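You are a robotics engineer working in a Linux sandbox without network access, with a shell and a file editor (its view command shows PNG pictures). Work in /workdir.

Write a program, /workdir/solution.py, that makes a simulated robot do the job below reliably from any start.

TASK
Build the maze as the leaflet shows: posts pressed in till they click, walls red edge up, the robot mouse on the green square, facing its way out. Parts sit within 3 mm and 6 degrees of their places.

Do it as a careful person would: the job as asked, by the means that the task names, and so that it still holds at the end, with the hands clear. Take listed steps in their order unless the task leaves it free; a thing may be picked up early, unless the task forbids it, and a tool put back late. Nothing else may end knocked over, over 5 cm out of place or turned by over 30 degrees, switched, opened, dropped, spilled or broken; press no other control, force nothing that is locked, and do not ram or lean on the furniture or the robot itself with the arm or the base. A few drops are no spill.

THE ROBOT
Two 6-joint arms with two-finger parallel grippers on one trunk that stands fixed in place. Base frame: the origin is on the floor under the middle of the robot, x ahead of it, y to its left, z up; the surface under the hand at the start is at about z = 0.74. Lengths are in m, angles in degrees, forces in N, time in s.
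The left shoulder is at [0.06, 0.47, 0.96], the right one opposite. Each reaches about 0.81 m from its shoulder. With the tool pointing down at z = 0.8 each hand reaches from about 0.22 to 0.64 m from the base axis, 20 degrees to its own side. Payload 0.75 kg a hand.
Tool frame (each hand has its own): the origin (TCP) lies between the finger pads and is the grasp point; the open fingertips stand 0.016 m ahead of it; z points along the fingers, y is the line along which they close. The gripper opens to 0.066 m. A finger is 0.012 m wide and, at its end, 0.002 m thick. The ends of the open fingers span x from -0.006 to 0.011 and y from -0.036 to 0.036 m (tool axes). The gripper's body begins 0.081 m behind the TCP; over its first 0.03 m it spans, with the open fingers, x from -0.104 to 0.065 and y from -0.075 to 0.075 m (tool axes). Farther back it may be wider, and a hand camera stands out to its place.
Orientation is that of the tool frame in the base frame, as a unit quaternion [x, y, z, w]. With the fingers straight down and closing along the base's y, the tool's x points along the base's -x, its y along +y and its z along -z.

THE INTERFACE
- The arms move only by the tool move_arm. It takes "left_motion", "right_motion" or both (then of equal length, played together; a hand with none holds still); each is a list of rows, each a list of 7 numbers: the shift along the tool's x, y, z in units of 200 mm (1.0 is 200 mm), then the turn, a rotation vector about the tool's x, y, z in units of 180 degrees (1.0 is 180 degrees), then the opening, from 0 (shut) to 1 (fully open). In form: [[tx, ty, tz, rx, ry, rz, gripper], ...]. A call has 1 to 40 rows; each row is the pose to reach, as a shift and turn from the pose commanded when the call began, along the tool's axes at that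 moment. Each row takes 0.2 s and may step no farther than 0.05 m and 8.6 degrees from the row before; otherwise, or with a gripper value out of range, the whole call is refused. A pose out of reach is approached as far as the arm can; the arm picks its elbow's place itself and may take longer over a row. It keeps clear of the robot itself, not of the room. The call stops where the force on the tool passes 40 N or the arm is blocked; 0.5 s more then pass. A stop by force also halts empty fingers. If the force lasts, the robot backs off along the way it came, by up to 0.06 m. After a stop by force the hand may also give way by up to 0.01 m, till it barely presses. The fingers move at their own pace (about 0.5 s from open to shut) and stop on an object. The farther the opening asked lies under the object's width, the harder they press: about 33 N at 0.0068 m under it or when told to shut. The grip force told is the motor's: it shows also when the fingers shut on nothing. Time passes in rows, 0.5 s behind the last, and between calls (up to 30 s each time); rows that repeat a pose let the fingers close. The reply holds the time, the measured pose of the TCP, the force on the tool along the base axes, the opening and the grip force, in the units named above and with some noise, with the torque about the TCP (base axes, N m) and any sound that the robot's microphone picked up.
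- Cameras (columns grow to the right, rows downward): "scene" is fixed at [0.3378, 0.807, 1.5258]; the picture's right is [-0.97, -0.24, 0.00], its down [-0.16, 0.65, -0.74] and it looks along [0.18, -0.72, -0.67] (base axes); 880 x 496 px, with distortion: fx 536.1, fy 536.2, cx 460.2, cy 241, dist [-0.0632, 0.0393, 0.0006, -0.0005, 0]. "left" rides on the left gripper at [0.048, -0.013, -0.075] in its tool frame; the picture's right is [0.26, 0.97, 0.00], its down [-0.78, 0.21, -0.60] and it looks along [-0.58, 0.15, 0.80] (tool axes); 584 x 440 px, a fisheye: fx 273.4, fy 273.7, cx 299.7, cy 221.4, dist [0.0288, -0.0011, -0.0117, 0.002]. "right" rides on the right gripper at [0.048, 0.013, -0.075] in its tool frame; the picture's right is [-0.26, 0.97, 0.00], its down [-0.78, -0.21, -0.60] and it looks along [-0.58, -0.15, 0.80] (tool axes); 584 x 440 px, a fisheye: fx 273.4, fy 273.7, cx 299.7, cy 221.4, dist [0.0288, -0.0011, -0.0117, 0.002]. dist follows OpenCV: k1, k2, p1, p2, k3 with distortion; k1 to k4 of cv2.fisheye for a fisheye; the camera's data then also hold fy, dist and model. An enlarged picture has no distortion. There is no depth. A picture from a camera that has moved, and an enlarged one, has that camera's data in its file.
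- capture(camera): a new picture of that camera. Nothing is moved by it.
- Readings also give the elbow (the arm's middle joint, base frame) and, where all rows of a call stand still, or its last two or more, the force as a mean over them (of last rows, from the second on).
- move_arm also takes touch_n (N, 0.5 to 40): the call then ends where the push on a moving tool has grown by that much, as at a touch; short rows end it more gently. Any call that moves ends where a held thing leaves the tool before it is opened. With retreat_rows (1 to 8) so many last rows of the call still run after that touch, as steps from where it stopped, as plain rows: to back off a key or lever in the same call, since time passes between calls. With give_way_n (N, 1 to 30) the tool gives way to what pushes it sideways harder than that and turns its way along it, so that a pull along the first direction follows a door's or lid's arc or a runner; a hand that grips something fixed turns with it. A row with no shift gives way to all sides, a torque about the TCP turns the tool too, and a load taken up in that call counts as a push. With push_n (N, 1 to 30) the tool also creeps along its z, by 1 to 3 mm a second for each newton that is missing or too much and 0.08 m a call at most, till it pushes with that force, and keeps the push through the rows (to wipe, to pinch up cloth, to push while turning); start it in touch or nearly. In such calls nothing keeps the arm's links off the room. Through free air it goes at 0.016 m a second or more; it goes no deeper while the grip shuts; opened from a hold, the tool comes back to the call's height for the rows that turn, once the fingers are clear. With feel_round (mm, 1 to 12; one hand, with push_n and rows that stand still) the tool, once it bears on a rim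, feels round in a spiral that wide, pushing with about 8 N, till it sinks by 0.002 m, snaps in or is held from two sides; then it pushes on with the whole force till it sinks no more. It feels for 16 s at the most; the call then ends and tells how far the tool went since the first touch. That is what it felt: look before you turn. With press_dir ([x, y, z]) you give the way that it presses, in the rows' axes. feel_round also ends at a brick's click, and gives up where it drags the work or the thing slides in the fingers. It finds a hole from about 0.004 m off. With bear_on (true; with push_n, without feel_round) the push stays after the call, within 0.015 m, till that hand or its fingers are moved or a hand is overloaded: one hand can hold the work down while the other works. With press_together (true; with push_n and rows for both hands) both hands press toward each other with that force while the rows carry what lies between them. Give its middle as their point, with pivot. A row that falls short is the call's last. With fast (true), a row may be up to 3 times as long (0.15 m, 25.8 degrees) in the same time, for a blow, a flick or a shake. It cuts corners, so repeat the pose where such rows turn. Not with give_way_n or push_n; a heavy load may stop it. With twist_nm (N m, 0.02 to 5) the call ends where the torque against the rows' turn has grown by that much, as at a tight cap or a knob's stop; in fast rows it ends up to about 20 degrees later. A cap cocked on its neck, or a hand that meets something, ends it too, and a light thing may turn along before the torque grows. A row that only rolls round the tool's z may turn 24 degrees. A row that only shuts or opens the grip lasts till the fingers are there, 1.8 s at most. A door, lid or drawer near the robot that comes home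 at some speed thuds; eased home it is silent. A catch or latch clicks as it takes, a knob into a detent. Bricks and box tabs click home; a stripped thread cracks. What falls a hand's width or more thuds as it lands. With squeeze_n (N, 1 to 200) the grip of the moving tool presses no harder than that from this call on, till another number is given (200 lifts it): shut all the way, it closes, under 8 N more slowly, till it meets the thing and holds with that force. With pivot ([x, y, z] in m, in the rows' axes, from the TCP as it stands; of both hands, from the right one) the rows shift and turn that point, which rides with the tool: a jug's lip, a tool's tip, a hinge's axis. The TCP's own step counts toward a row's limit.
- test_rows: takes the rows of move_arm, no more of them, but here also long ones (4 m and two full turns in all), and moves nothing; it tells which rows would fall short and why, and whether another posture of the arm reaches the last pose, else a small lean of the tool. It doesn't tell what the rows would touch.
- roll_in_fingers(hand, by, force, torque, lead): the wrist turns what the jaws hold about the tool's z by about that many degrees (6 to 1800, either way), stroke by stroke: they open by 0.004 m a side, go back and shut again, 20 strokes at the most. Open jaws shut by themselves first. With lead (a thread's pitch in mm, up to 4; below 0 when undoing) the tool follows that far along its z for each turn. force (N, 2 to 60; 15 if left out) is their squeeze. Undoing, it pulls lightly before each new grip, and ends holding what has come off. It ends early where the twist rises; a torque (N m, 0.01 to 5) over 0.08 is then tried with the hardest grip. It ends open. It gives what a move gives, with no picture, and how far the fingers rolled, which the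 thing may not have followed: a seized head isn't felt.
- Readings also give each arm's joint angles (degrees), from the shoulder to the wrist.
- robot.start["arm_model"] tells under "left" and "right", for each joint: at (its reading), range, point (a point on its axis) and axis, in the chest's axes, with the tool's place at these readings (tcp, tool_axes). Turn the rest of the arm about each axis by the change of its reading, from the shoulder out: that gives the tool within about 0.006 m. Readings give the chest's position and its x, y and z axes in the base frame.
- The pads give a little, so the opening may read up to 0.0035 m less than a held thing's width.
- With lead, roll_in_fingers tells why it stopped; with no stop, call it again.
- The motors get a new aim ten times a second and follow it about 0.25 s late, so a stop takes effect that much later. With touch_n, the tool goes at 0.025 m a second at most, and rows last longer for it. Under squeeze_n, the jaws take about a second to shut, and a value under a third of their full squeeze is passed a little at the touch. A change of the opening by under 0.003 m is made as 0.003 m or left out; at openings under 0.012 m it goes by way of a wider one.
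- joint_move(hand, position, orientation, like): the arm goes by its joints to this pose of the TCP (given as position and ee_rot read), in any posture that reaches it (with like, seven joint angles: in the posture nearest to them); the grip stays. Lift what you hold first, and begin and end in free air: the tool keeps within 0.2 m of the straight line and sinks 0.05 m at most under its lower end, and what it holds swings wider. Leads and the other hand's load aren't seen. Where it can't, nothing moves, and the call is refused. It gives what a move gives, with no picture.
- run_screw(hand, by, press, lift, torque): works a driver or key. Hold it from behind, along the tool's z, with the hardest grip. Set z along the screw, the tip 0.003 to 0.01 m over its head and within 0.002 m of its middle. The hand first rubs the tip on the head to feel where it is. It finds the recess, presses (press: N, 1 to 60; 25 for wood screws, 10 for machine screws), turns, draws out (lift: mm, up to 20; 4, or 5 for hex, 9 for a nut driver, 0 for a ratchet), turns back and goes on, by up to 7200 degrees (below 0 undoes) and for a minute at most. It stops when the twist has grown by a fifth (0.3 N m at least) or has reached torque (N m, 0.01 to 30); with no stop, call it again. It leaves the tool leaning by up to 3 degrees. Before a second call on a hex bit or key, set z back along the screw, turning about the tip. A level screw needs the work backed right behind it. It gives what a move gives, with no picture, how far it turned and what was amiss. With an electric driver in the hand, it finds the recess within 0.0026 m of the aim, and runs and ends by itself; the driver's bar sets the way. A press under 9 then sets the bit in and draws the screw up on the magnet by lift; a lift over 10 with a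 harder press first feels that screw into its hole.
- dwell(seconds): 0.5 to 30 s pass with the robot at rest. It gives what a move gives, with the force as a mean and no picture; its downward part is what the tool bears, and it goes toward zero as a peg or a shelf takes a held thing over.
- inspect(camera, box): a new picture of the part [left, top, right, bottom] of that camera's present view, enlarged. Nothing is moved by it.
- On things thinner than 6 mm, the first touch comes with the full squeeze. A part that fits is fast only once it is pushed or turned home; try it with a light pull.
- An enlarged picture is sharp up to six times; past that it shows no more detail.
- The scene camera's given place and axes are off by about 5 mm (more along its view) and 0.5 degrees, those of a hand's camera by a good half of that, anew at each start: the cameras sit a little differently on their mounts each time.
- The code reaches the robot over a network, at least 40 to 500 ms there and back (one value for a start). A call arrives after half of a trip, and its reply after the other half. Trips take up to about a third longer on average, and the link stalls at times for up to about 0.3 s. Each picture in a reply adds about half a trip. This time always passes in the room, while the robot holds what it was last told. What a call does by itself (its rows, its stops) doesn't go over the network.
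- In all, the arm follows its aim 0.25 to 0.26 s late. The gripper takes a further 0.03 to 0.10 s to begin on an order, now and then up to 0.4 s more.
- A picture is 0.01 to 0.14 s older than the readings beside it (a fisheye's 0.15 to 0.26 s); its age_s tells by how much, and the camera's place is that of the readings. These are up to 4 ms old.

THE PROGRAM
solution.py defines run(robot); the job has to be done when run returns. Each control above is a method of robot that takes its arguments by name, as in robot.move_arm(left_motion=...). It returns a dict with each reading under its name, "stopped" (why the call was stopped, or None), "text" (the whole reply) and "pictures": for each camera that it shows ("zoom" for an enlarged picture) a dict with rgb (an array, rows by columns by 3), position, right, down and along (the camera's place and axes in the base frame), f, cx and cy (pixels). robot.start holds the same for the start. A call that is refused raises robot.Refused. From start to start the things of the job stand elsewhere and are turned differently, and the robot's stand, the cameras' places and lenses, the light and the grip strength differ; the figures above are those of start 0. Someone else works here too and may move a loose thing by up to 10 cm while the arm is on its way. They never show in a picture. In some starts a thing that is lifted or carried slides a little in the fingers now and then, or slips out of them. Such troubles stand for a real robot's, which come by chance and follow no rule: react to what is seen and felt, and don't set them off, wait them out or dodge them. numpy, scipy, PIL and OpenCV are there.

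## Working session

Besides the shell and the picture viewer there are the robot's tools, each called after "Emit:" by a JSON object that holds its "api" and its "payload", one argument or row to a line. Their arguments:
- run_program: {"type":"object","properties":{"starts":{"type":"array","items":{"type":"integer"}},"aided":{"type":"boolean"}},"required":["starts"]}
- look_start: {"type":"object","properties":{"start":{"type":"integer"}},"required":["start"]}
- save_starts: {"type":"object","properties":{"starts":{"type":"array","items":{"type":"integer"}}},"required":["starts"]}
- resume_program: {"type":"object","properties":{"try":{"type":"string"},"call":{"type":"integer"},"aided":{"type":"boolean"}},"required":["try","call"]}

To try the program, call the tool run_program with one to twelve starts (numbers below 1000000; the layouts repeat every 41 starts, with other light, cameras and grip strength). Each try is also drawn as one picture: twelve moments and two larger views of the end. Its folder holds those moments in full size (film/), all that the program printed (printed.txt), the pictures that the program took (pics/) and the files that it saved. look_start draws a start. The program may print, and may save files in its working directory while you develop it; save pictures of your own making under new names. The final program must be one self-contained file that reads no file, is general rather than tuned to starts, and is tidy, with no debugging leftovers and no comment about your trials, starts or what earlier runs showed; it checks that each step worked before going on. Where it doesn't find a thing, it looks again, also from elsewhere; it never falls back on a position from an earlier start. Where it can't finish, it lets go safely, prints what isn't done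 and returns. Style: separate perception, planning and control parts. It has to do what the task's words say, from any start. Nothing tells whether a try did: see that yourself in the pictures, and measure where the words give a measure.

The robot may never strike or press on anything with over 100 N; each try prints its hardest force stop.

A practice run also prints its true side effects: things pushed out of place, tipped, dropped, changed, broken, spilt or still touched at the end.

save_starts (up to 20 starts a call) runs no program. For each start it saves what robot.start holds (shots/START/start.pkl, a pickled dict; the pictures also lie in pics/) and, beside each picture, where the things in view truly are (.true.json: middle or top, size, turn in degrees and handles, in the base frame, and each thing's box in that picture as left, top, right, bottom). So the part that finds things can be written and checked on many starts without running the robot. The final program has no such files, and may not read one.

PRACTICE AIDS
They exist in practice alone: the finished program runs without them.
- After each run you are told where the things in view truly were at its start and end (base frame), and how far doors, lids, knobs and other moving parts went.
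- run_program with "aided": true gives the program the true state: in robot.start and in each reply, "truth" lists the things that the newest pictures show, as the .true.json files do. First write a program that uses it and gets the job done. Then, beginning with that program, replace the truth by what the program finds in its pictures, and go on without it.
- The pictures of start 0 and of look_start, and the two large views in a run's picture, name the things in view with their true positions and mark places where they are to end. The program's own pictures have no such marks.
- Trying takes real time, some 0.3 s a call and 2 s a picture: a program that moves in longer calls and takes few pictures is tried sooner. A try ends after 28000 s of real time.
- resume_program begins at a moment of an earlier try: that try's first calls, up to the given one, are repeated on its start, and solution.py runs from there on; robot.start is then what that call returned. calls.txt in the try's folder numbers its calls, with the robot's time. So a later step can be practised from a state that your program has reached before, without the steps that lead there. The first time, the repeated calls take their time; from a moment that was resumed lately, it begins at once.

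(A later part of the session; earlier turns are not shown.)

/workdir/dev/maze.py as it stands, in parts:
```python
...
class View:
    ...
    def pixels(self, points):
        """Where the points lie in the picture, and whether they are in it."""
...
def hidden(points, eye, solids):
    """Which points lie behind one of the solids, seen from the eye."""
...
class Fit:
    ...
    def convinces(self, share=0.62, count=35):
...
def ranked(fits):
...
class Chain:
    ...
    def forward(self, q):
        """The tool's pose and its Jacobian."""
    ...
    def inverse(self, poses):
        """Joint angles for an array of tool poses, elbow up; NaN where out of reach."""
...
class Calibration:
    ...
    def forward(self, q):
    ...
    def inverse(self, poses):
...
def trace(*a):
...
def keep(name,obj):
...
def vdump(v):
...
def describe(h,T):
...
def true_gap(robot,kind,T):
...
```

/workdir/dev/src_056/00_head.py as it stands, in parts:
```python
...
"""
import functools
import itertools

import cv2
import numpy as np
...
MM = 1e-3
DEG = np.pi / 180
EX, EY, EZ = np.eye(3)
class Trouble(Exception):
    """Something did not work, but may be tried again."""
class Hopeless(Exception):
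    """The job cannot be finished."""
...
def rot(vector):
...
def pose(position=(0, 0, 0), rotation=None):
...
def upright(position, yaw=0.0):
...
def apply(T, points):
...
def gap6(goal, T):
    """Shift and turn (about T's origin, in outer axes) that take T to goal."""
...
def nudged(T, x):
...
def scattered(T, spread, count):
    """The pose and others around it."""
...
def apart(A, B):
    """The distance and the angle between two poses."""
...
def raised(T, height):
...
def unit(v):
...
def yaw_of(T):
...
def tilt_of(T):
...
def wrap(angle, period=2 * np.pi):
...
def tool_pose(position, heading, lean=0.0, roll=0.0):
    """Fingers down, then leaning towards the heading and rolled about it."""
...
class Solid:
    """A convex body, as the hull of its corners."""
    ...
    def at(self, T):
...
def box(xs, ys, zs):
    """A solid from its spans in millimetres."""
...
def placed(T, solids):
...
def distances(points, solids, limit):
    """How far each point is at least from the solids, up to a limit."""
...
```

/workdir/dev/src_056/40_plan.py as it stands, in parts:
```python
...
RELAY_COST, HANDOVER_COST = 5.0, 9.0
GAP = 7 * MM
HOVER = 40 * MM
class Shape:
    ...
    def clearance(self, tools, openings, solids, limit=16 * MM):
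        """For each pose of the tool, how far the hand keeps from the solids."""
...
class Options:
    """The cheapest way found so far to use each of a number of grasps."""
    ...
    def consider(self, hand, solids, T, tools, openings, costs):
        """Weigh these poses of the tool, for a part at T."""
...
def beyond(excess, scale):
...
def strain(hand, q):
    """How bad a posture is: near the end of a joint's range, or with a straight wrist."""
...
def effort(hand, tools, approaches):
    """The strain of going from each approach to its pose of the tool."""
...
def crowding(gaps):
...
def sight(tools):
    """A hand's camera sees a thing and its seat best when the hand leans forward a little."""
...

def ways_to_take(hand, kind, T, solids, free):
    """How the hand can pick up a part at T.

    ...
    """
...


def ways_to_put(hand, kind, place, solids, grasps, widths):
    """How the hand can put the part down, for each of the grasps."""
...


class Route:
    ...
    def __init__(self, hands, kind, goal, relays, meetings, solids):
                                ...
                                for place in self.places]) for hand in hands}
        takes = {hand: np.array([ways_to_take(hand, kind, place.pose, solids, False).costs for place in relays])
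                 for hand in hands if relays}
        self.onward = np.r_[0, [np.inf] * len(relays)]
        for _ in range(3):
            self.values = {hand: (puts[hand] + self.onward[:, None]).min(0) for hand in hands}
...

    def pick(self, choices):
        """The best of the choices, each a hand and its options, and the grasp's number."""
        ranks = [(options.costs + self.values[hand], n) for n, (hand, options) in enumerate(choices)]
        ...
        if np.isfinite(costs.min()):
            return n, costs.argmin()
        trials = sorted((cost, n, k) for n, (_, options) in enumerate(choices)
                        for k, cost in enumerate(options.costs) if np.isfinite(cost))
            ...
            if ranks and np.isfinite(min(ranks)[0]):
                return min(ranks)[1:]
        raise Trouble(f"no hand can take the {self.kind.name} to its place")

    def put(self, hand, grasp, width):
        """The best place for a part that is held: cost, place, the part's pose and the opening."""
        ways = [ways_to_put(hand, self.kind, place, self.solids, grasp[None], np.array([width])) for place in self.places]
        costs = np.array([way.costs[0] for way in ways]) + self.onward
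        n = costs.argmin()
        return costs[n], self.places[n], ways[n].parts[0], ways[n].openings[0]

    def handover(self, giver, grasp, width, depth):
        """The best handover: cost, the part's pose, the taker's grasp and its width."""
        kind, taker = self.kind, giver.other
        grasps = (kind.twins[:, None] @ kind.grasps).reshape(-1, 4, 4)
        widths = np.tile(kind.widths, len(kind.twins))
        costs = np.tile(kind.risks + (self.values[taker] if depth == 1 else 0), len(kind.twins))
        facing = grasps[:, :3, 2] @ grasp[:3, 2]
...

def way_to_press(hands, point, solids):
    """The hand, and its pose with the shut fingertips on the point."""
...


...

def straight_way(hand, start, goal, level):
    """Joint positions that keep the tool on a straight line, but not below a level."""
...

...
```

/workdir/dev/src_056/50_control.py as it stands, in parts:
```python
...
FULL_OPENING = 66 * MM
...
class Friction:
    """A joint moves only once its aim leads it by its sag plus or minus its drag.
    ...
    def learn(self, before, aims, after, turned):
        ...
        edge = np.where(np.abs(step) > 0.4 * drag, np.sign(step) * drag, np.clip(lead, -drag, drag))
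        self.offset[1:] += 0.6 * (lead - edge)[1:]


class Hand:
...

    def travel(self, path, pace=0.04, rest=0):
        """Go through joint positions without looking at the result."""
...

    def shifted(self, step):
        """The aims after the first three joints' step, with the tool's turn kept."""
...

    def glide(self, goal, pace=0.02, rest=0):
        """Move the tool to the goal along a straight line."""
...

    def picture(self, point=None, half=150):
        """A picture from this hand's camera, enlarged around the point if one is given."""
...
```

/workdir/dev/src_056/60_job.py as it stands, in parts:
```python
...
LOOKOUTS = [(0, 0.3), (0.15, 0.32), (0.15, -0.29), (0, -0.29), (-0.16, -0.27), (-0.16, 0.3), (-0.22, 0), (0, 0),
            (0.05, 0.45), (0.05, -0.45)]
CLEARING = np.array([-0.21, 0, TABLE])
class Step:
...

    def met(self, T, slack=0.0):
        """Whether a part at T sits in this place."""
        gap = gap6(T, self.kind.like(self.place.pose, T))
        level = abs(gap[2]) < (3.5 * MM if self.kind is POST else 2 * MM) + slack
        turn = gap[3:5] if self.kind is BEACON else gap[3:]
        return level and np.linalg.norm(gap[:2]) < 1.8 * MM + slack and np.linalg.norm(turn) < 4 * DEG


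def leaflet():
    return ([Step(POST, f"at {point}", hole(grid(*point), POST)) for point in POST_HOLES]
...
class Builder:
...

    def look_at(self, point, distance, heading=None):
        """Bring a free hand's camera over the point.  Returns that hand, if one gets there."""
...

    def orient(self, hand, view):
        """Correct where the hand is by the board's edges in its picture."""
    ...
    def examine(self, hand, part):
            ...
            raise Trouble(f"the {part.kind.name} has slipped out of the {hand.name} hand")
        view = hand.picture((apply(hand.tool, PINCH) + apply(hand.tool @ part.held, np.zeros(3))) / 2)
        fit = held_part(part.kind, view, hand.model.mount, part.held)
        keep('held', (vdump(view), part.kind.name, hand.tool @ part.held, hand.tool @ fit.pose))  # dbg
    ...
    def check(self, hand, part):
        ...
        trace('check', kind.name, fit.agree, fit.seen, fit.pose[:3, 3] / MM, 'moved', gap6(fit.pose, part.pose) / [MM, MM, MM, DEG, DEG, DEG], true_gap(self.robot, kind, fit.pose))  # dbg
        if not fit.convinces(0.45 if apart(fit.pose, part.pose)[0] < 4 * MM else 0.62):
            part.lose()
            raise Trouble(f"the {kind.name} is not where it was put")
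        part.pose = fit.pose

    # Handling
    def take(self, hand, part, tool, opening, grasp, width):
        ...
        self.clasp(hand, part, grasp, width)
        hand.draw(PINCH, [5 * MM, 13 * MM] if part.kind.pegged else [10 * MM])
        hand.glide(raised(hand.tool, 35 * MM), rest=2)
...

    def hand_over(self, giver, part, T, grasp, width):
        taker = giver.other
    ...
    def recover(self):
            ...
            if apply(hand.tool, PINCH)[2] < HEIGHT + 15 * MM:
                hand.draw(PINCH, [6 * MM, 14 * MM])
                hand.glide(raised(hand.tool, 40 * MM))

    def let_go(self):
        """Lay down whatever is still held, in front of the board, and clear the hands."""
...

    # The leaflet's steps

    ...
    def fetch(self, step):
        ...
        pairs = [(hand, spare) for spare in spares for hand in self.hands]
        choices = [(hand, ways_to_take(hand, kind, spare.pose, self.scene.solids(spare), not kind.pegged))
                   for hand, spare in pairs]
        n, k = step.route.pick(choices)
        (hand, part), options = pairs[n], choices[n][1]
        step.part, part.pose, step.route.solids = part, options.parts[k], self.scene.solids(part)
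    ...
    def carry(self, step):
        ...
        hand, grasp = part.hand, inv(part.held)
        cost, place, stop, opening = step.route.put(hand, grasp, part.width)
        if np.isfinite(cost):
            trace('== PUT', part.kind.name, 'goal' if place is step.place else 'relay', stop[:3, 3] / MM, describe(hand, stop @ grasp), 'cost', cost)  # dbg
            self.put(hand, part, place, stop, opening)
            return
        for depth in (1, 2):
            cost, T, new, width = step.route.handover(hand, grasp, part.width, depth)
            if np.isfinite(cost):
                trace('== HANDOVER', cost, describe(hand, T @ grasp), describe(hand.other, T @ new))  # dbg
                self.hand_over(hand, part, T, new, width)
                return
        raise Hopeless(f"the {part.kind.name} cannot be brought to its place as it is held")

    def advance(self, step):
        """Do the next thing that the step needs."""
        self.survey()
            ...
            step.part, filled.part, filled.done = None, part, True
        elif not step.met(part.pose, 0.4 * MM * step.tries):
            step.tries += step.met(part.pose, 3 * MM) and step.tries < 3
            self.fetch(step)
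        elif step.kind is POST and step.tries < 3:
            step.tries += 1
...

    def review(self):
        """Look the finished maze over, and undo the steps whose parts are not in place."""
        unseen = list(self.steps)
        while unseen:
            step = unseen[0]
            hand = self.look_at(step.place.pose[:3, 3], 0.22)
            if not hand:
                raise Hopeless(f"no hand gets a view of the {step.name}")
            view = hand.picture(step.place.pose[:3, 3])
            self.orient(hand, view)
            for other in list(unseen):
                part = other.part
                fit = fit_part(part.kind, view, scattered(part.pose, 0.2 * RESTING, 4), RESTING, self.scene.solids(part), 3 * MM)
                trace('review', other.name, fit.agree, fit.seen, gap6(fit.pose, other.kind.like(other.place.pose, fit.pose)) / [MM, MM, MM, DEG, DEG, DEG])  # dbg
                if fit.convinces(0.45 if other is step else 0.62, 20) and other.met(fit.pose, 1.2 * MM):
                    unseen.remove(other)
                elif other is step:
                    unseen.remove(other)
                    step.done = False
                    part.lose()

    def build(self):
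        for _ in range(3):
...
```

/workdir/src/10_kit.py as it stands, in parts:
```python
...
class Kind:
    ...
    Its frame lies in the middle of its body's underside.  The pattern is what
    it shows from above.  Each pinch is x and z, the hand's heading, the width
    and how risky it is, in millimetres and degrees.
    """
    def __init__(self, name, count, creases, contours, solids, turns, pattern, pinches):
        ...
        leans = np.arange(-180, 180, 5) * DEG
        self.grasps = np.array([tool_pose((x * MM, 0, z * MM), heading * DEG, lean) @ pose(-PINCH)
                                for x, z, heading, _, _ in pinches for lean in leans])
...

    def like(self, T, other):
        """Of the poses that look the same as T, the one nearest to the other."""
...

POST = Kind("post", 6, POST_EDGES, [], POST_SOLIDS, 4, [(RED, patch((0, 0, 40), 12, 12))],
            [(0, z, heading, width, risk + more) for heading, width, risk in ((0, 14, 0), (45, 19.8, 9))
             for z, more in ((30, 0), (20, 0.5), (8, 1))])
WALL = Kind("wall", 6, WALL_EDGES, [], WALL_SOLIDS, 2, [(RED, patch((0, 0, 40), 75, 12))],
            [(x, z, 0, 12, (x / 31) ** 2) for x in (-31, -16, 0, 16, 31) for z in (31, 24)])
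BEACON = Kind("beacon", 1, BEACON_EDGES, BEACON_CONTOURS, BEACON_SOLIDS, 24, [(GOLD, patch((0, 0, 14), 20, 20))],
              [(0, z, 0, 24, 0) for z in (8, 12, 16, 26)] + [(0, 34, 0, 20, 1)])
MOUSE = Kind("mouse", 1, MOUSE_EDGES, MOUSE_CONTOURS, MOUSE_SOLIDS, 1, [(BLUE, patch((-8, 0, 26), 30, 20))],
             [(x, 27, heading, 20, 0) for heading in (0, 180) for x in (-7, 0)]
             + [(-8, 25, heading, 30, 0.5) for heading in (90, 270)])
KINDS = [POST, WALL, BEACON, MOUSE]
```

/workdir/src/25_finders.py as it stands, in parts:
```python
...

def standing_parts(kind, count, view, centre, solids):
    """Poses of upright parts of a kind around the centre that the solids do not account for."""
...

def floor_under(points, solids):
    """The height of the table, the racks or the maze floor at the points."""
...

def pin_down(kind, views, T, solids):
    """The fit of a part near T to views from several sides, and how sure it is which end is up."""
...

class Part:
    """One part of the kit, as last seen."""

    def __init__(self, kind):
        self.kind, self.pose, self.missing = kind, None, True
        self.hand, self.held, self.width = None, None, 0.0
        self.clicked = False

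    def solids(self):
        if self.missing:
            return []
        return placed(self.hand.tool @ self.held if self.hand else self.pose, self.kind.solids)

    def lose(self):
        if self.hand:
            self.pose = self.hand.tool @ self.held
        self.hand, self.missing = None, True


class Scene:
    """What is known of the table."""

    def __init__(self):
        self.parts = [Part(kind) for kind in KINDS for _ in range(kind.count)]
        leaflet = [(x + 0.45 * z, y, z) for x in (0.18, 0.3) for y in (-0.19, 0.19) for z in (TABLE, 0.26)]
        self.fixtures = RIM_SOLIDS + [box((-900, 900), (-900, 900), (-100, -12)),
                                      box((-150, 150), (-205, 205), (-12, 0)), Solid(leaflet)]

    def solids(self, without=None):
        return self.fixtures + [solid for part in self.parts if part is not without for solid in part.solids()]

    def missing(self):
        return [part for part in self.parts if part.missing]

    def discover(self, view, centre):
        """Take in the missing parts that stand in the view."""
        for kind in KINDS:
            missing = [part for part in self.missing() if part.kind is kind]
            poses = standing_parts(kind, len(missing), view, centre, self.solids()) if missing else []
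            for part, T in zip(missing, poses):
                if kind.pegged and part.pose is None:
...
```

View /workdir/pics/sheet.png

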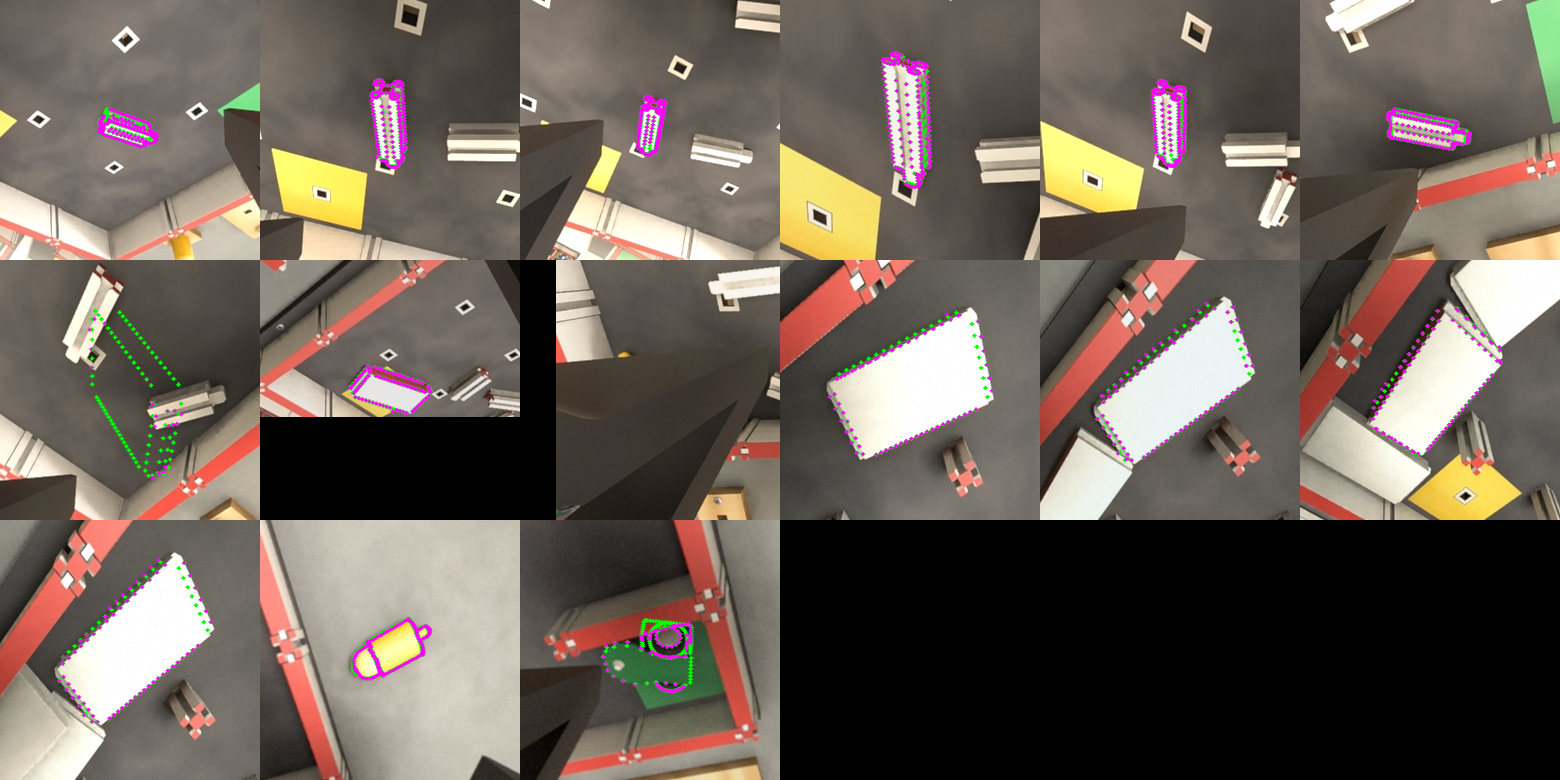

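```bash
cd /workdir; python3 - <<'E'
def sub(p,*pairs):
    s=open(p).read()
    for a,b in pairs:
        if isinstance(a,tuple):
            i=s.index(a[0]);j=s.index(a[1],i) if a[1] else len(s);s=s[:i]+b+s[j:]
        else:
            assert s.count(a)==1,(p,a,s.count(a));s=s.replace(a,b)
    open(p,'w').write(s)
open('dev/sub.py','w').write('''def sub(p,*pairs):
    s=open(p).read()
    for a,b in pairs:
        if isinstance(a,tuple):
            i=s.index(a[0]);j=s.index(a[1],i) if a[1] else len(s);s=s[:i]+b+s[j:]
        else:
            assert s.count(a)==1,(p,a,s.count(a));s=s.replace(a,b)
    open(p,'w').write(s)
''')
sub('src/00_head.py',('import functools\n','import contextlib\nimport functools\n'))
sub('src/10_kit.py',
('''Each pinch is x and z, the hand's heading, the width
    and how risky it is, in millimetres and degrees.''','''Each pinch is x and z, the hand's heading and roll,
    the width and how risky it is, in millimetres and degrees.'''),
(('        self.grasps = np.array([tool_pose','    def like('),'''        self.grasps = np.array([tool_pose((x * MM, 0, z * MM), heading * DEG, lean, roll * DEG) @ pose(-PINCH)
                                for x, z, heading, roll, _, _ in pinches for lean in leans])
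        self.widths, self.risks = np.repeat(np.array(pinches)[:, 4:] * [MM, 1], len(leans), axis=0).T

'''),
(('POST = Kind(','KINDS ='),'''POST = Kind("post", 6, POST_EDGES, [], POST_SOLIDS, 4, [(RED, patch((0, 0, 40), 12, 12))],
            [(0, z, heading, 0, width, risk + more) for heading, width, risk in ((0, 14, 0), (45, 19.8, 9))
             for z, more in ((30, 0), (20, 0.5), (8, 1))])
WALL = Kind("wall", 6, WALL_EDGES, [], WALL_SOLIDS, 2, [(RED, patch((0, 0, 40), 75, 12))],
            [(x, z, 0, 0, 12, (x / 31) ** 2) for x in (-31, -16, 0, 16, 31) for z in (31, 24)]
            + [(x, 9, 0, 0, 12, 3) for x in (-25, 0, 25)]
            + [(x, 20, 0, 90, 40, (x / 25) ** 2) for x in (-28, -14, 0, 14, 28)])
BEACON = Kind("beacon", 1, BEACON_EDGES, BEACON_CONTOURS, BEACON_SOLIDS, 24, [(GOLD, patch((0, 0, 14), 20, 20))],
              [(0, z, 0, 0, 24, 0) for z in (8, 12, 16, 26)] + [(0, 34, 0, 0, 20, 1)])
MOUSE = Kind("mouse", 1, MOUSE_EDGES, MOUSE_CONTOURS, MOUSE_SOLIDS, 1, [(BLUE, patch((-8, 0, 26), 30, 20))],
             [(x, 27, heading, 0, 20, 0) for heading in (0, 180) for x in (-7, 0)]
             + [(-8, 25, heading, 0, 30, 0.5) for heading in (90, 270)]
             + [(x, z, heading, 0, width, 4) for heading in (0, 180) for x, z, width in ((-11, 9, 41), (12, 5, 38))])
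'''))
sub('src/25_finders.py',
('''def standing_parts(''','''def squared(held):
    """A post's pose in the tool frame once it has rolled from its corners onto its flats."""
    return held @ upright((0, 0, 0), wrap(np.arctan2(held[1, 1], held[1, 0]), 90 * DEG))


def standing_parts('''),
('''def pin_down(''','''def credible(kind, fit, views, solids, share):
    """Whether a fit is good, shows no wrong colour and rests on something without sinking in."""
    gaps = distances(apply(fit.pose, kind.points), solids, 20 * MM)
    sunk = 2 * MM + kind.peg * (tilt_of(fit.pose) < 15 * DEG)
    evidence = sum(colour_evidence(kind, view, fit.pose, solids) for view in views)
    return (fit.convinces(share - 0.12 * bool(kind.contours), 40) and evidence > -0.12
            and -sunk - 8 * MM / len(views) < gaps.min() < 12 * MM / len(views))


def suspects(kind, view, centre, solids):
    """The two likeliest poses of a part that was lost near the centre."""
    poses = standing_parts(kind, 1, view, centre, solids)
    for fit in ranked(fallen_parts(kind, view, centre, solids)):
        if credible(kind, fit, [view], solids, 0.64) and all(kind.between(fit.pose, T) > 25 * MM for T in poses):
            poses.append(fit.pose)
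    return poses[:2]


def pin_down('''),
(('class Part:',None),'''class Part:
    """One part of the kit, as last seen; certain once it has been seen there from two sides."""

    def __init__(self, kind):
        self.kind, self.pose, self.missing, self.certain = kind, None, True, False
        self.hand, self.held, self.width = None, None, 0.0
        self.clicked = False

    def solids(self):
        if self.missing:
            return []
        return placed(self.hand.tool @ self.held if self.hand else self.pose, self.kind.solids)

    def lose(self):
        if self.hand:
            self.pose = self.hand.tool @ self.held
        self.hand, self.missing = None, True


class Scene:
    """What is known of the table."""

    def __init__(self):
        self.parts = [Part(kind) for kind in KINDS for _ in range(kind.count)]
        leaflet = [(x + 0.45 * z, y, z) for x in (0.18, 0.3) for y in (-0.19, 0.19) for z in (TABLE, 0.26)]
        self.fixtures = RIM_SOLIDS + [box((-900, 900), (-900, 900), (-100, -12)),
                                      box((-150, 150), (-205, 205), (-12, 0)), Solid(leaflet)]

    def solids(self, without=None):
        return self.fixtures + [solid for part in self.parts if part is not without for solid in part.solids()]

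    def missing(self):
        return [part for part in self.parts if part.missing]

    def enter(self, part, T):
        """Note where a part is; one that stands on its peg off the board stands in a rack."""
        if part.kind.pegged and tilt_of(T) < 5 * DEG and floor_under(T[None, :3, 3], self.fixtures)[0] < 0:
            self.fixtures.append(box((-28, 28), (-28, 28), (-12, 0)).at(upright(T[:3, 3] * [1, 1, 0], yaw_of(T))))
        part.pose, part.missing = T, False

    def discover(self, view, centre):
        """Take in the parts not seen before that stand in the view."""
        for kind in KINDS:
            unseen = [part for part in self.parts if part.kind is kind and part.pose is None]
            poses = standing_parts(kind, len(unseen), view, centre, self.solids()) if unseen else []
            for part, T in zip(unseen, poses):
                self.enter(part, T)

    def recheck(self, view, parts):
        """Lose those of the parts that the view shows to be gone."""
        for part in parts:
            if not part.missing and not part.hand and view.pixels(part.pose[None, :3, 3])[1][0]:
                starts = scattered(part.pose, 0.5 * RESTING, 8)
                fit = fit_part(part.kind, view, starts, RESTING, self.solids(part), 4 * MM)
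                trace('  recheck', part.kind.name, fit.agree, fit.seen)  # dbg
                if fit.seen > 60 and fit.share < 0.45:
                    part.lose()
'''))
sub('src/25_finders.py',("        if part.kind.pegged and tilt_of(T) < 5 * DEG and floor_under(T[None, :3, 3], self.fixtures)[0] < 0:","        if part.kind.pegged and tilt_of(T) < 5 * DEG and not on_board(T):"),
('def floor_under(','''def on_board(T):
    return (np.abs(T[:2, 3]) < [141 * MM, 186 * MM]).all()


def floor_under('''))
sub('src/40_plan.py',
(('def ways_to_take(','def ways_to_put('),'''def ways_to_take(hand, kind, T, solids, skews=(0,)):
    """How the hand can pick up a part at T.

    A part that is free turns into the grip, so the hand may come askew.  One
    that lies is pinched a little above its middle, to keep off the floor.
    """
    options, lying = Options(len(kind.grasps)), abs(T[2, 2]) < 0.8
    solids = solids + placed(T, kind.solids)
    turns = [(axis, angle) for angle in skews for axis in range(1 + bool(angle))]
    gaps = (GAP, 4 * MM) if tilt_of(T) > 10 * DEG else (GAP,)
    for (axis, angle), twin, gap in itertools.product(turns, kind.twins, gaps):
        tools = T @ twin @ kind.grasps
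        pinches = tools[:, :3, 3] + tools[:, :3, :3] @ PINCH + 2 * MM * lying * EZ
        about = unit(np.cross(tools[:, :3, 1], EZ)) if axis else np.tile(EZ, (len(tools), 1))
        tools[:, :3, :3] = Rotation.from_rotvec(about * angle * DEG).as_matrix() @ tools[:, :3, :3]
        tools[:, :3, 3] = pinches - tools[:, :3, :3] @ PINCH
        slant = abs(np.sin(angle * DEG))
        openings = np.minimum(kind.widths + 2 * gap + (16 if lying else 36) * MM * slant, FULL_OPENING)
        fine = (tools[:, 2, 2] < -0.3) & (lying * axis * slant * kind.widths < 6 * MM)
        costs = np.where(fine, kind.risks + 0.5 * sight(tools) + (angle / 11) ** 2, np.inf)
        options.consider(hand, solids, T @ twin, tools, openings, costs)
    return options


def skews_for(kind, T):
    """By how many degrees a hand may come askew: not at all where the part sits in a hole or slot."""
    if tilt_of(T) < 10 * DEG and (kind.pegged or kind is WALL and on_board(T)):
        return (0,)
    return (0, 10, -10, 20, -20, 30, -30, 38, -38) if tilt_of(T) < 10 * DEG else (0, 10, -10, 20, -20)


'''),
('place.pose, solids, False).costs','place.pose, solids).costs'),
('''        self.onward = np.r_[0, [np.inf] * len(relays)]
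''','''        self.onward, self.attempts = np.r_[0, [np.inf] * len(relays)], np.zeros(len(self.places))
'''),
('''        """The best of the choices, each a hand and its options, and the grasp's number."""''','''        """The best of the choices, each a hand and its options: its cost, its number and the grasp's."""'''),
('''            return n, costs.argmin()
''','''            return costs.min(), n, costs.argmin()
'''),
('''                return min(ranks)[1:]
        raise Trouble(f"no hand can take the {self.kind.name} to its place")
''','''                return min(ranks)
        return np.inf, None, None
'''),
(('    def put(self, hand, grasp, width):','    def handover('),'''    def put(self, hand, grasp, width):
        """The best place for a part that is held: cost, place, the part's pose and the opening.

        Each attempt makes a place dearer, so that a way that fails is not tried for ever.
        """
        ways = [ways_to_put(hand, self.kind, place, self.solids, grasp[None], np.array([width]))
                for place in self.places]
        costs = np.array([way.costs[0] for way in ways]) + self.onward + self.attempts ** 2
        n = costs.argmin()
        self.attempts[n] += 1
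        return costs[n], self.places[n], ways[n].parts[0], ways[n].openings[0]

'''),
(('def way_to_press(','def straight_way('),'''def fingertip_poses(point, leans, rolls):
    """Poses of the tool with the shut fingertips on the point."""
    tools = np.array([tool_pose((0, 0, 0), heading * DEG, lean * DEG, roll * DEG)
                      for heading in range(-120, 121, 15) for lean in leans for roll in rolls])
    tools[:, :3, 3] = point - tools[:, :3, :3] @ FINGERTIP
    return tools


def touching(hand, tools, solids):
    """The cost of each of these poses for a shut hand."""
    costs = effort(hand, tools, pose(HOVER * EZ) @ tools)
    index = np.flatnonzero(np.isfinite(costs))
    costs[index] += crowding(hand.shape.clearance(pose(5 * MM * EZ) @ tools[index], 0.0, solids))
    return costs


def way_to_press(hands, point, solids):
    """The hand, and its pose with the shut fingertips on the point."""
    tools = fingertip_poses(point, range(10, 61, 5), [0])
    costs = np.array([touching(hand, tools, solids) + sight(tools) for hand in hands])
    n, k = np.unravel_index(costs.argmin(), costs.shape)
    if not np.isfinite(costs[n, k]):
        raise Trouble("no hand can press there")
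    return hands[n], tools[k]


def top_of(kind, T):
    """The point of a part's surface that lies above its middle."""
    column = apply(T, kind.middle) + np.outer(np.arange(50, -5, -0.5) * MM, EZ)
    return column[(distances(column, placed(T, [Solid(kind.points)]), 1 * MM) <= 0).argmax()]


def way_to_drag(hands, kind, T, solids):
    """How to drag a part by its top to where it can be picked up: hand, pose of the tool and shift."""
    standing = [solid for solid in solids if solid.high[2] > 1 * MM]
    points, tools = apply(T, kind.points), fingertip_poses(top_of(kind, T), range(0, 61, 10), (-20, 0, 20))
    room, best = distances(points, standing, 30 * MM).min(), (np.inf, None, None, None)
    for angle in np.arange(0, 360, 20) * DEG:
        costs = np.array([touching(hand, tools, solids) for hand in hands])
        for length in np.arange(10, 81, 10) * MM:
            shift = length * rot(angle * EZ)[0]
            gap = distances(points + shift, standing, 30 * MM).min()
            if gap < min(room, 2 * MM) - 1.5 * MM:
                break
            costs = np.maximum(costs, [touching(hand, pose(shift) @ tools, solids) for hand in hands])
            cost = costs.min() + length / (40 * MM) + beyond(10 * MM - gap, 5 * MM)
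            if cost < best[0]:
                taking = min(ways_to_take(hand, kind, pose(shift) @ T, solids).costs.min() for hand in hands)
                cost += min(taking, 60 - (gap + length) / (5 * MM))
            if cost < best[0]:
                n, k = np.unravel_index(costs.argmin(), costs.shape)
                best = (cost, hands[n], tools[k], shift)
    if not best[1]:
        raise Hopeless(f"a {kind.name} lies where no hand gets at it")
    return best[1:]


def way_to_see(hand, point, distance, solids, eyes):
    """A posture in which the hand's camera looks down on the point, and not from where the eyes were."""
    headings = np.arange(-180, 180, 15) * DEG
    tools = np.array([tool_pose((0, 0, 0), angle, lean * DEG) for angle in headings for lean in range(-10, 51, 10)])
    rays = tools[:, :3, :3] @ rot(-12 * DEG * EY)[:, 2]
    tools[:, :3, 3] = point - distance * rays - tools[:, :3, :3] @ hand.model.mount[:3, 3]
    q = hand.model.inverse(tools)
    costs = np.nan_to_num(strain(hand, q) + 0.3 * np.abs(q - hand.q).sum(1), nan=np.inf, posinf=np.inf)
    costs += 8 * (1 + rays[:, 2]) + crowding(hand.shape.clearance(tools, FULL_OPENING, solids, 30 * MM) - 15 * MM)
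    costs += 8 * hidden(point - distance * rays, point + 3 * MM * EZ, solids)
    for eye in eyes:
        costs += 10 * np.exp(-(np.linalg.norm(rays - unit(point - eye), axis=1) / 0.45) ** 2)
    return q[costs.argmin()] if np.isfinite(costs.min()) else None


'''))
sub('src/50_control.py',
('''        self.offset[1:] += 0.6 * (lead - edge)[1:]
''','''        self.offset[1:] = np.clip(self.offset + 0.6 * (lead - edge), -2.5 * DEG, 2.5 * DEG)[1:]
'''),
(('    def travel(self','    def shifted('),'''    def travel(self, path, pace=0.04, rest=0, lead=None):
        """Go through joint positions without looking at the result; a lead makes the tool press."""
        aims, q = [], self.q
        for goal in path:
            sag, drag = self.friction.band(goal, False)
            aims.append(goal + sag + drag * np.tanh((goal - q) / (0.3 * DEG)))
            q = goal
        self.play(aims if lead is None else aims + lead, pace, rest, lead is None)

'''),
(('    def glide(self','    def picture('),'''    def glide(self, goal, pace=0.02, rest=0, lead=None):
        """Move the tool to the goal along a straight line."""
        start, q, path = self.tool, self.q, []
        gap = gap6(goal, start)
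        count = 1 + int(max(np.linalg.norm(gap[:3]) / pace, np.linalg.norm(gap[3:]) / 0.1))
        for share in np.arange(1, count + 1) / count:
            q = self.solve(nudged(start, share * gap), q)[0]
            path.append(q)
        self.travel(path, pace, rest, lead)

    def lead(self, point, force, q):
        """How far the joints' aims must lie beyond q for a point on the tool to press with the force."""
        T, J = self.model.forward(q)
        return force @ (J[:3] + np.cross(J[3:].T, T[:3, :3] @ point).T) / Friction.STIFFNESS

    def push(self, point, force, q):
        lead, (sag, drag) = self.lead(point, force, q), self.friction.band(q)
        self.play([q + sag + lead + drag * np.tanh(3 * lead / drag)], 0.01, 1, False)

'''))
sub('src/60_job.py',
('''            (0.05, 0.45), (0.05, -0.45)]''','''            (0.05, 0.45), (0.05, -0.45), (0.08, 0.11), (0.08, -0.11), (-0.08, 0.11), (-0.08, -0.11)]'''),
(('    def met(self','def leaflet('),'''    def met(self, T, slack=0.0):
        """Whether a part at T sits in this place; a post may still want pressing, a hole sets its turn."""
        gap = gap6(T, self.kind.like(self.place.pose, T))
        level = abs(gap[2]) < (3.5 * MM if self.kind is POST else 2 * MM) + slack
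        turn = tilt_of(T) / 1.5 if self.kind.pegged else np.linalg.norm(gap[3:])
        return level and np.linalg.norm(gap[:2]) < 1.8 * MM + slack and turn < 3.5 * DEG + slack * DEG / MM


'''),
(('    def look_at(','    def orient('),'''    def look_at(self, point, distance, earlier=()):
        """A free hand's view of the point, from another side than the earlier views."""
        eyes = [view.pose[:3, 3] for view in earlier]
        for hand in sorted(self.hands, key=lambda hand: -hand.side * point[1]):
            if not self.load(hand):
                self.park(hand.other)
                q = way_to_see(hand, point, distance, self.obstacles(hand), eyes)
                if q is not None:
                    hand.opening = FULL_OPENING
                    self.go(hand, q, rest=3)
                    view = hand.picture(point)
                    self.orient(hand, view)
                    return view
        return None

    def survey(self):
        """Look over the table until every part is accounted for, first where a lost one was last."""
        last = [tuple(part.pose[:2, 3]) for part in self.scene.missing() if part.pose is not None]
        spots = sorted(2 * last + LOOKOUTS, key=lambda spot: min((math.dist(spot, p) for p in last), default=0))
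        earlier = {spot: [] for spot in spots}
        for number, spot in enumerate(3 * spots):
            if not self.scene.missing():
                return
            point = np.r_[spot, 0.0]
            view = self.look_at(point, 0.26, earlier[spot])
            trace('survey', np.array(spot) / MM, view is not None)  # dbg
            if view:
                earlier[spot].append(view)
                placed_parts = [step.part for step in self.steps if step.done]
                self.scene.recheck(view, [part for part in self.scene.parts if last and part not in placed_parts])
                self.scene.discover(view, point)
                for part in self.scene.missing():
                    if part.pose is not None or number >= 2 * len(spots):
                        any(self.scrutinise(part, T, [view]) for T in suspects(part.kind, view, point, self.scene.solids()))
        if self.scene.missing():
            raise Hopeless(f"a {self.scene.missing()[0].kind.name} is nowhere to be seen")

    def scrutinise(self, part, T, views):
        """Look from several sides for a part near T, and note where it is.  Returns whether it is there."""
        kind, solids = part.kind, self.scene.solids(part)
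        part.lose()
        while len(views) < 4:
            view = self.look_at(apply(T, kind.middle), 0.24, views)
            if not view:
                break
            views = views + [view]
            if len(views) < 2:
                continue
            fit, sureness = pin_down(kind, views, T, solids)
            T = fit.pose
            keep('pin', ([vdump(v) for v in views], kind.name, T, [s.corners for s in solids]))  # dbg
            trace('scrutinise', kind.name, len(views), fit.agree, fit.seen, 'sure', sureness, T[:3, 3] / MM, credible(kind, fit, views, solids, 0.66), true_gap(self.robot, kind, T))  # dbg
            if credible(kind, fit, views, solids, 0.66) and (sureness > 0.3 or len(views) == 4):
                self.scene.enter(part, T)
                part.certain = True
                return True
            if not fit.convinces(0.5):
                break
        return False

'''),
('''        view = hand.picture((apply(hand.tool, PINCH) + apply(hand.tool @ part.held, np.zeros(3))) / 2)
''','''        if part.kind is POST and hand.width < 15.5 * MM < part.width:
            part.held, part.width = squared(part.held), 14 * MM
        view = hand.picture((apply(hand.tool, PINCH) + apply(hand.tool @ part.held, np.zeros(3))) / 2)
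'''),
('''        if not fit.convinces(0.45 if apart(fit.pose, part.pose)[0] < 4 * MM else 0.62):
            part.lose()
            raise Trouble(f"the {kind.name} is not where it was put")
        part.pose = fit.pose
''','''        if fit.convinces(0.5) and apart(fit.pose, part.pose)[0] < 4 * MM and colour_evidence(kind, view, fit.pose, solids) > -0.12:
            part.pose, part.certain = fit.pose, False
        elif not self.scrutinise(part, part.pose, []):
            raise Trouble(f"the {kind.name} is not where it was put")
'''),
("[5 * MM, 13 * MM] if part.kind.pegged else","[5 * MM, 13 * MM] if part.kind.pegged else"),
('''    def hand_over(self''','''    def drag(self, part):
        """Pull a part that no hand gets around into the open, with the shut fingertips on its top."""
        hand, tool, shift = way_to_drag(self.hands, part.kind, part.pose, self.scene.solids(part))
        top = apply(tool, FINGERTIP)
        trace('== DRAG', part.kind.name, top / MM, shift / MM, describe(hand, tool))  # dbg
        self.park(hand.other)
        hand.opening = 0.0
        self.hover(hand, tool, HOVER)
        self.orient(hand, hand.picture(top))
        hand.descend(FINGERTIP, top + 1.5 * MM * EZ, 1.5 * MM)
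        hand.sink(FINGERTIP, top[2] - 2 * MM, 3 * MM)
        trace(' touch', (apply(hand.tool, FINGERTIP) - top) / MM, hand.force)  # dbg
        hand.glide(pose(shift) @ hand.tool, 0.006, 1, hand.lead(FINGERTIP, 2 * unit(shift) - 4 * EZ, hand.q))
        trace(' dragged', (apply(hand.tool, FINGERTIP) - top) / MM, hand.force)  # dbg
        part.pose = pose((apply(hand.tool, FINGERTIP) - top) * [1, 1, 0]) @ part.pose
        hand.glide(raised(hand.tool, HOVER))
        part.lose()

    def hand_over(self'''),
('''                hand.draw(PINCH, [6 * MM, 14 * MM])
                hand.glide(raised(hand.tool, 40 * MM))
''','''                with contextlib.suppress(Trouble):
                    hand.draw(PINCH, [6 * MM, 14 * MM])
                    hand.glide(raised(hand.tool, 40 * MM))
'''),
(('        choices = [(hand, ways_to_take','        (hand, part), options'),'''        choices = [(hand, ways_to_take(hand, kind, spare.pose, self.scene.solids(spare), skews_for(kind, spare.pose)))
                   for hand, spare in pairs]
        cost, n, k = step.route.pick(choices)
        if not np.isfinite(cost):
            self.drag(spares[0])
            return
'''),
(('        cost, place, stop, opening = step.route.put','    def advance('),'''        cost, place, stop, opening = step.route.put(hand, grasp, part.width)
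        for depth, limit in ((1, 2 * HANDOVER_COST), (2, np.inf)):
            if cost >= limit:
                other_cost, T, new, width = step.route.handover(hand, grasp, part.width, depth)
                if other_cost < cost:
                    trace('== HANDOVER', other_cost, describe(hand, T @ grasp), describe(hand.other, T @ new))  # dbg
                    self.hand_over(hand, part, T, new, width)
                    return
        if np.isfinite(cost):
            trace('== PUT', part.kind.name, 'goal' if place is step.place else 'relay', stop[:3, 3] / MM, describe(hand, stop @ grasp), 'cost', cost)  # dbg
            self.put(hand, part, place, stop, opening)
        else:
            self.lay_down(hand, part)

'''),
(('    def let_go(self','    # The leaflet\'s steps'),'''    def lay_down(self, hand, part):
        """Lay a part down in front of the board, just as it is held."""
        self.park(hand.other)
        points = np.vstack([apply(hand.tool @ part.held, part.kind.points), apply(hand.tool, hand.shape.points)])
        tool = pose(CLEARING + 3 * MM * EZ - points[points[:, 2].argmin()]) @ hand.tool
        self.hover(hand, tool, HOVER)
        hand.descend(PINCH, apply(tool, PINCH), 2 * MM)
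        hand.grip(min(part.width + 2 * GAP, FULL_OPENING))
        part.lose()
        hand.glide(raised(hand.tool, 60 * MM))

    def let_go(self):
        """Lay down whatever is still held and clear the hands."""
        for hand in self.hands:
            if self.load(hand):
                self.lay_down(hand, self.load(hand))
        for hand in self.hands:
            self.park(hand)

'''),
('''        elif not step.met(part.pose, 0.4 * MM * step.tries):
            step.tries += step.met(part.pose, 3 * MM) and step.tries < 3
            self.fetch(step)
''','''        elif not step.met(part.pose, 0.3 * MM * step.tries):
            nearly = step.met(part.pose, 4 * MM)
            if nearly and not part.certain:
                self.scrutinise(part, part.pose, [])
            else:
                step.tries += nearly and step.tries < 3
                self.fetch(step)
'''),
(('    def review(self','    def build('),'''    def review(self):
        """Look the finished maze over, and undo the steps whose parts are not in place."""
        unseen = list(self.steps)
        while unseen:
            step = unseen[0]
            view = self.look_at(step.place.pose[:3, 3] + HEIGHT * EZ, 0.2)
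            if not view:
                raise Hopeless(f"no hand gets a view of the {step.name}")
            for other in list(unseen):
                part, solids = other.part, self.scene.solids(other.part)
                fit = fit_part(part.kind, view, scattered(part.pose, 0.2 * RESTING, 4), RESTING, solids, 3 * MM)
                trace('review', other.name, fit.agree, fit.seen, gap6(fit.pose, other.kind.like(other.place.pose, fit.pose)) / [MM, MM, MM, DEG, DEG, DEG])  # dbg
                if credible(part.kind, fit, [view], solids, 0.62) and other.met(fit.pose, 0.9 * MM):
                    unseen.remove(other)
            if step in unseen:
                unseen.remove(step)
                step.done = self.scrutinise(step.part, step.part.pose, [view]) and step.met(step.part.pose, 0.9 * MM)

'''))
sub('src/00_head.py',('import itertools\n','import itertools\nimport math\n'))
E
python3 dev/build.py dev; cat dev/p6.py | head -40; ls runs/056_start16/*.pkl runs/051_start8/*.pkl | tr '\n' ' '
```

```text
exec(open('/workdir/dev/p1.py').read().split("if __name__=='__main__':\n    for s in sys")[0])
for s in sys.argv[1:]: job(int(s),((2,-2,-1),(2,2,0)))
runs/051_start8/log.pkl runs/051_start8/state_115.pkl runs/051_start8/state_141.pkl runs/051_start8/state_153.pkl runs/051_start8/state_181.pkl runs/051_start8/state_192.pkl runs/051_start8/state_219.pkl runs/051_start8/state_231.pkl runs/051_start8/state_258.pkl runs/051_start8/state_269.pkl runs/051_start8/state_299.pkl runs/051_start8/state_310.pkl runs/051_start8/state_333.pkl runs/051_start8/state_344.pkl runs/051_start8/state_364.pkl runs/051_start8/state_401.pkl runs/051_start8/state_412.pkl runs/051_start8/state_440.pkl runs/051_start8/state_453.pkl runs/051_start8/state_473.pkl runs/051_start8/state_493.pkl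 runs/051_start8/state_507.pkl runs/051_start8/state_533.pkl runs/051_start8/state_565.pkl runs/051_start8/state_576.pkl runs/051_start8/state_592.pkl runs/051_start8/state_602.pkl runs/051_start8/state_62.pkl runs/051_start8/state_620.pkl runs/051_start8/state_637.pkl runs/051_start8/state_665.pkl runs/051_start8/state_676.pkl runs/051_start8/state_699.pkl runs/051_start8/state_711.pkl runs/051_start8/state_85.pkl runs/056_start16/log.pkl runs/056_start16/state_110.pkl runs/056_start16/state_148.pkl runs/056_start16/state_187.pkl runs/056_start16/state_212.pkl runs/056_start16/state_285.pkl runs/056_start16/state_320.pkl runs/056_start16/state_357.pkl runs/056_start16/state_392.pkl runs/056_start16/state_432.pkl runs/056_start16/state_451.pkl runs/056_start16/state_471.pkl runs/056_start16/state_499.pkl runs/056_start16/state_520.pkl runs/056_start16/state_539.pkl runs/056_start16/state_562.pkl runs/056_start16/state_581.pkl runs/056_start16/state_85.pkl 
```

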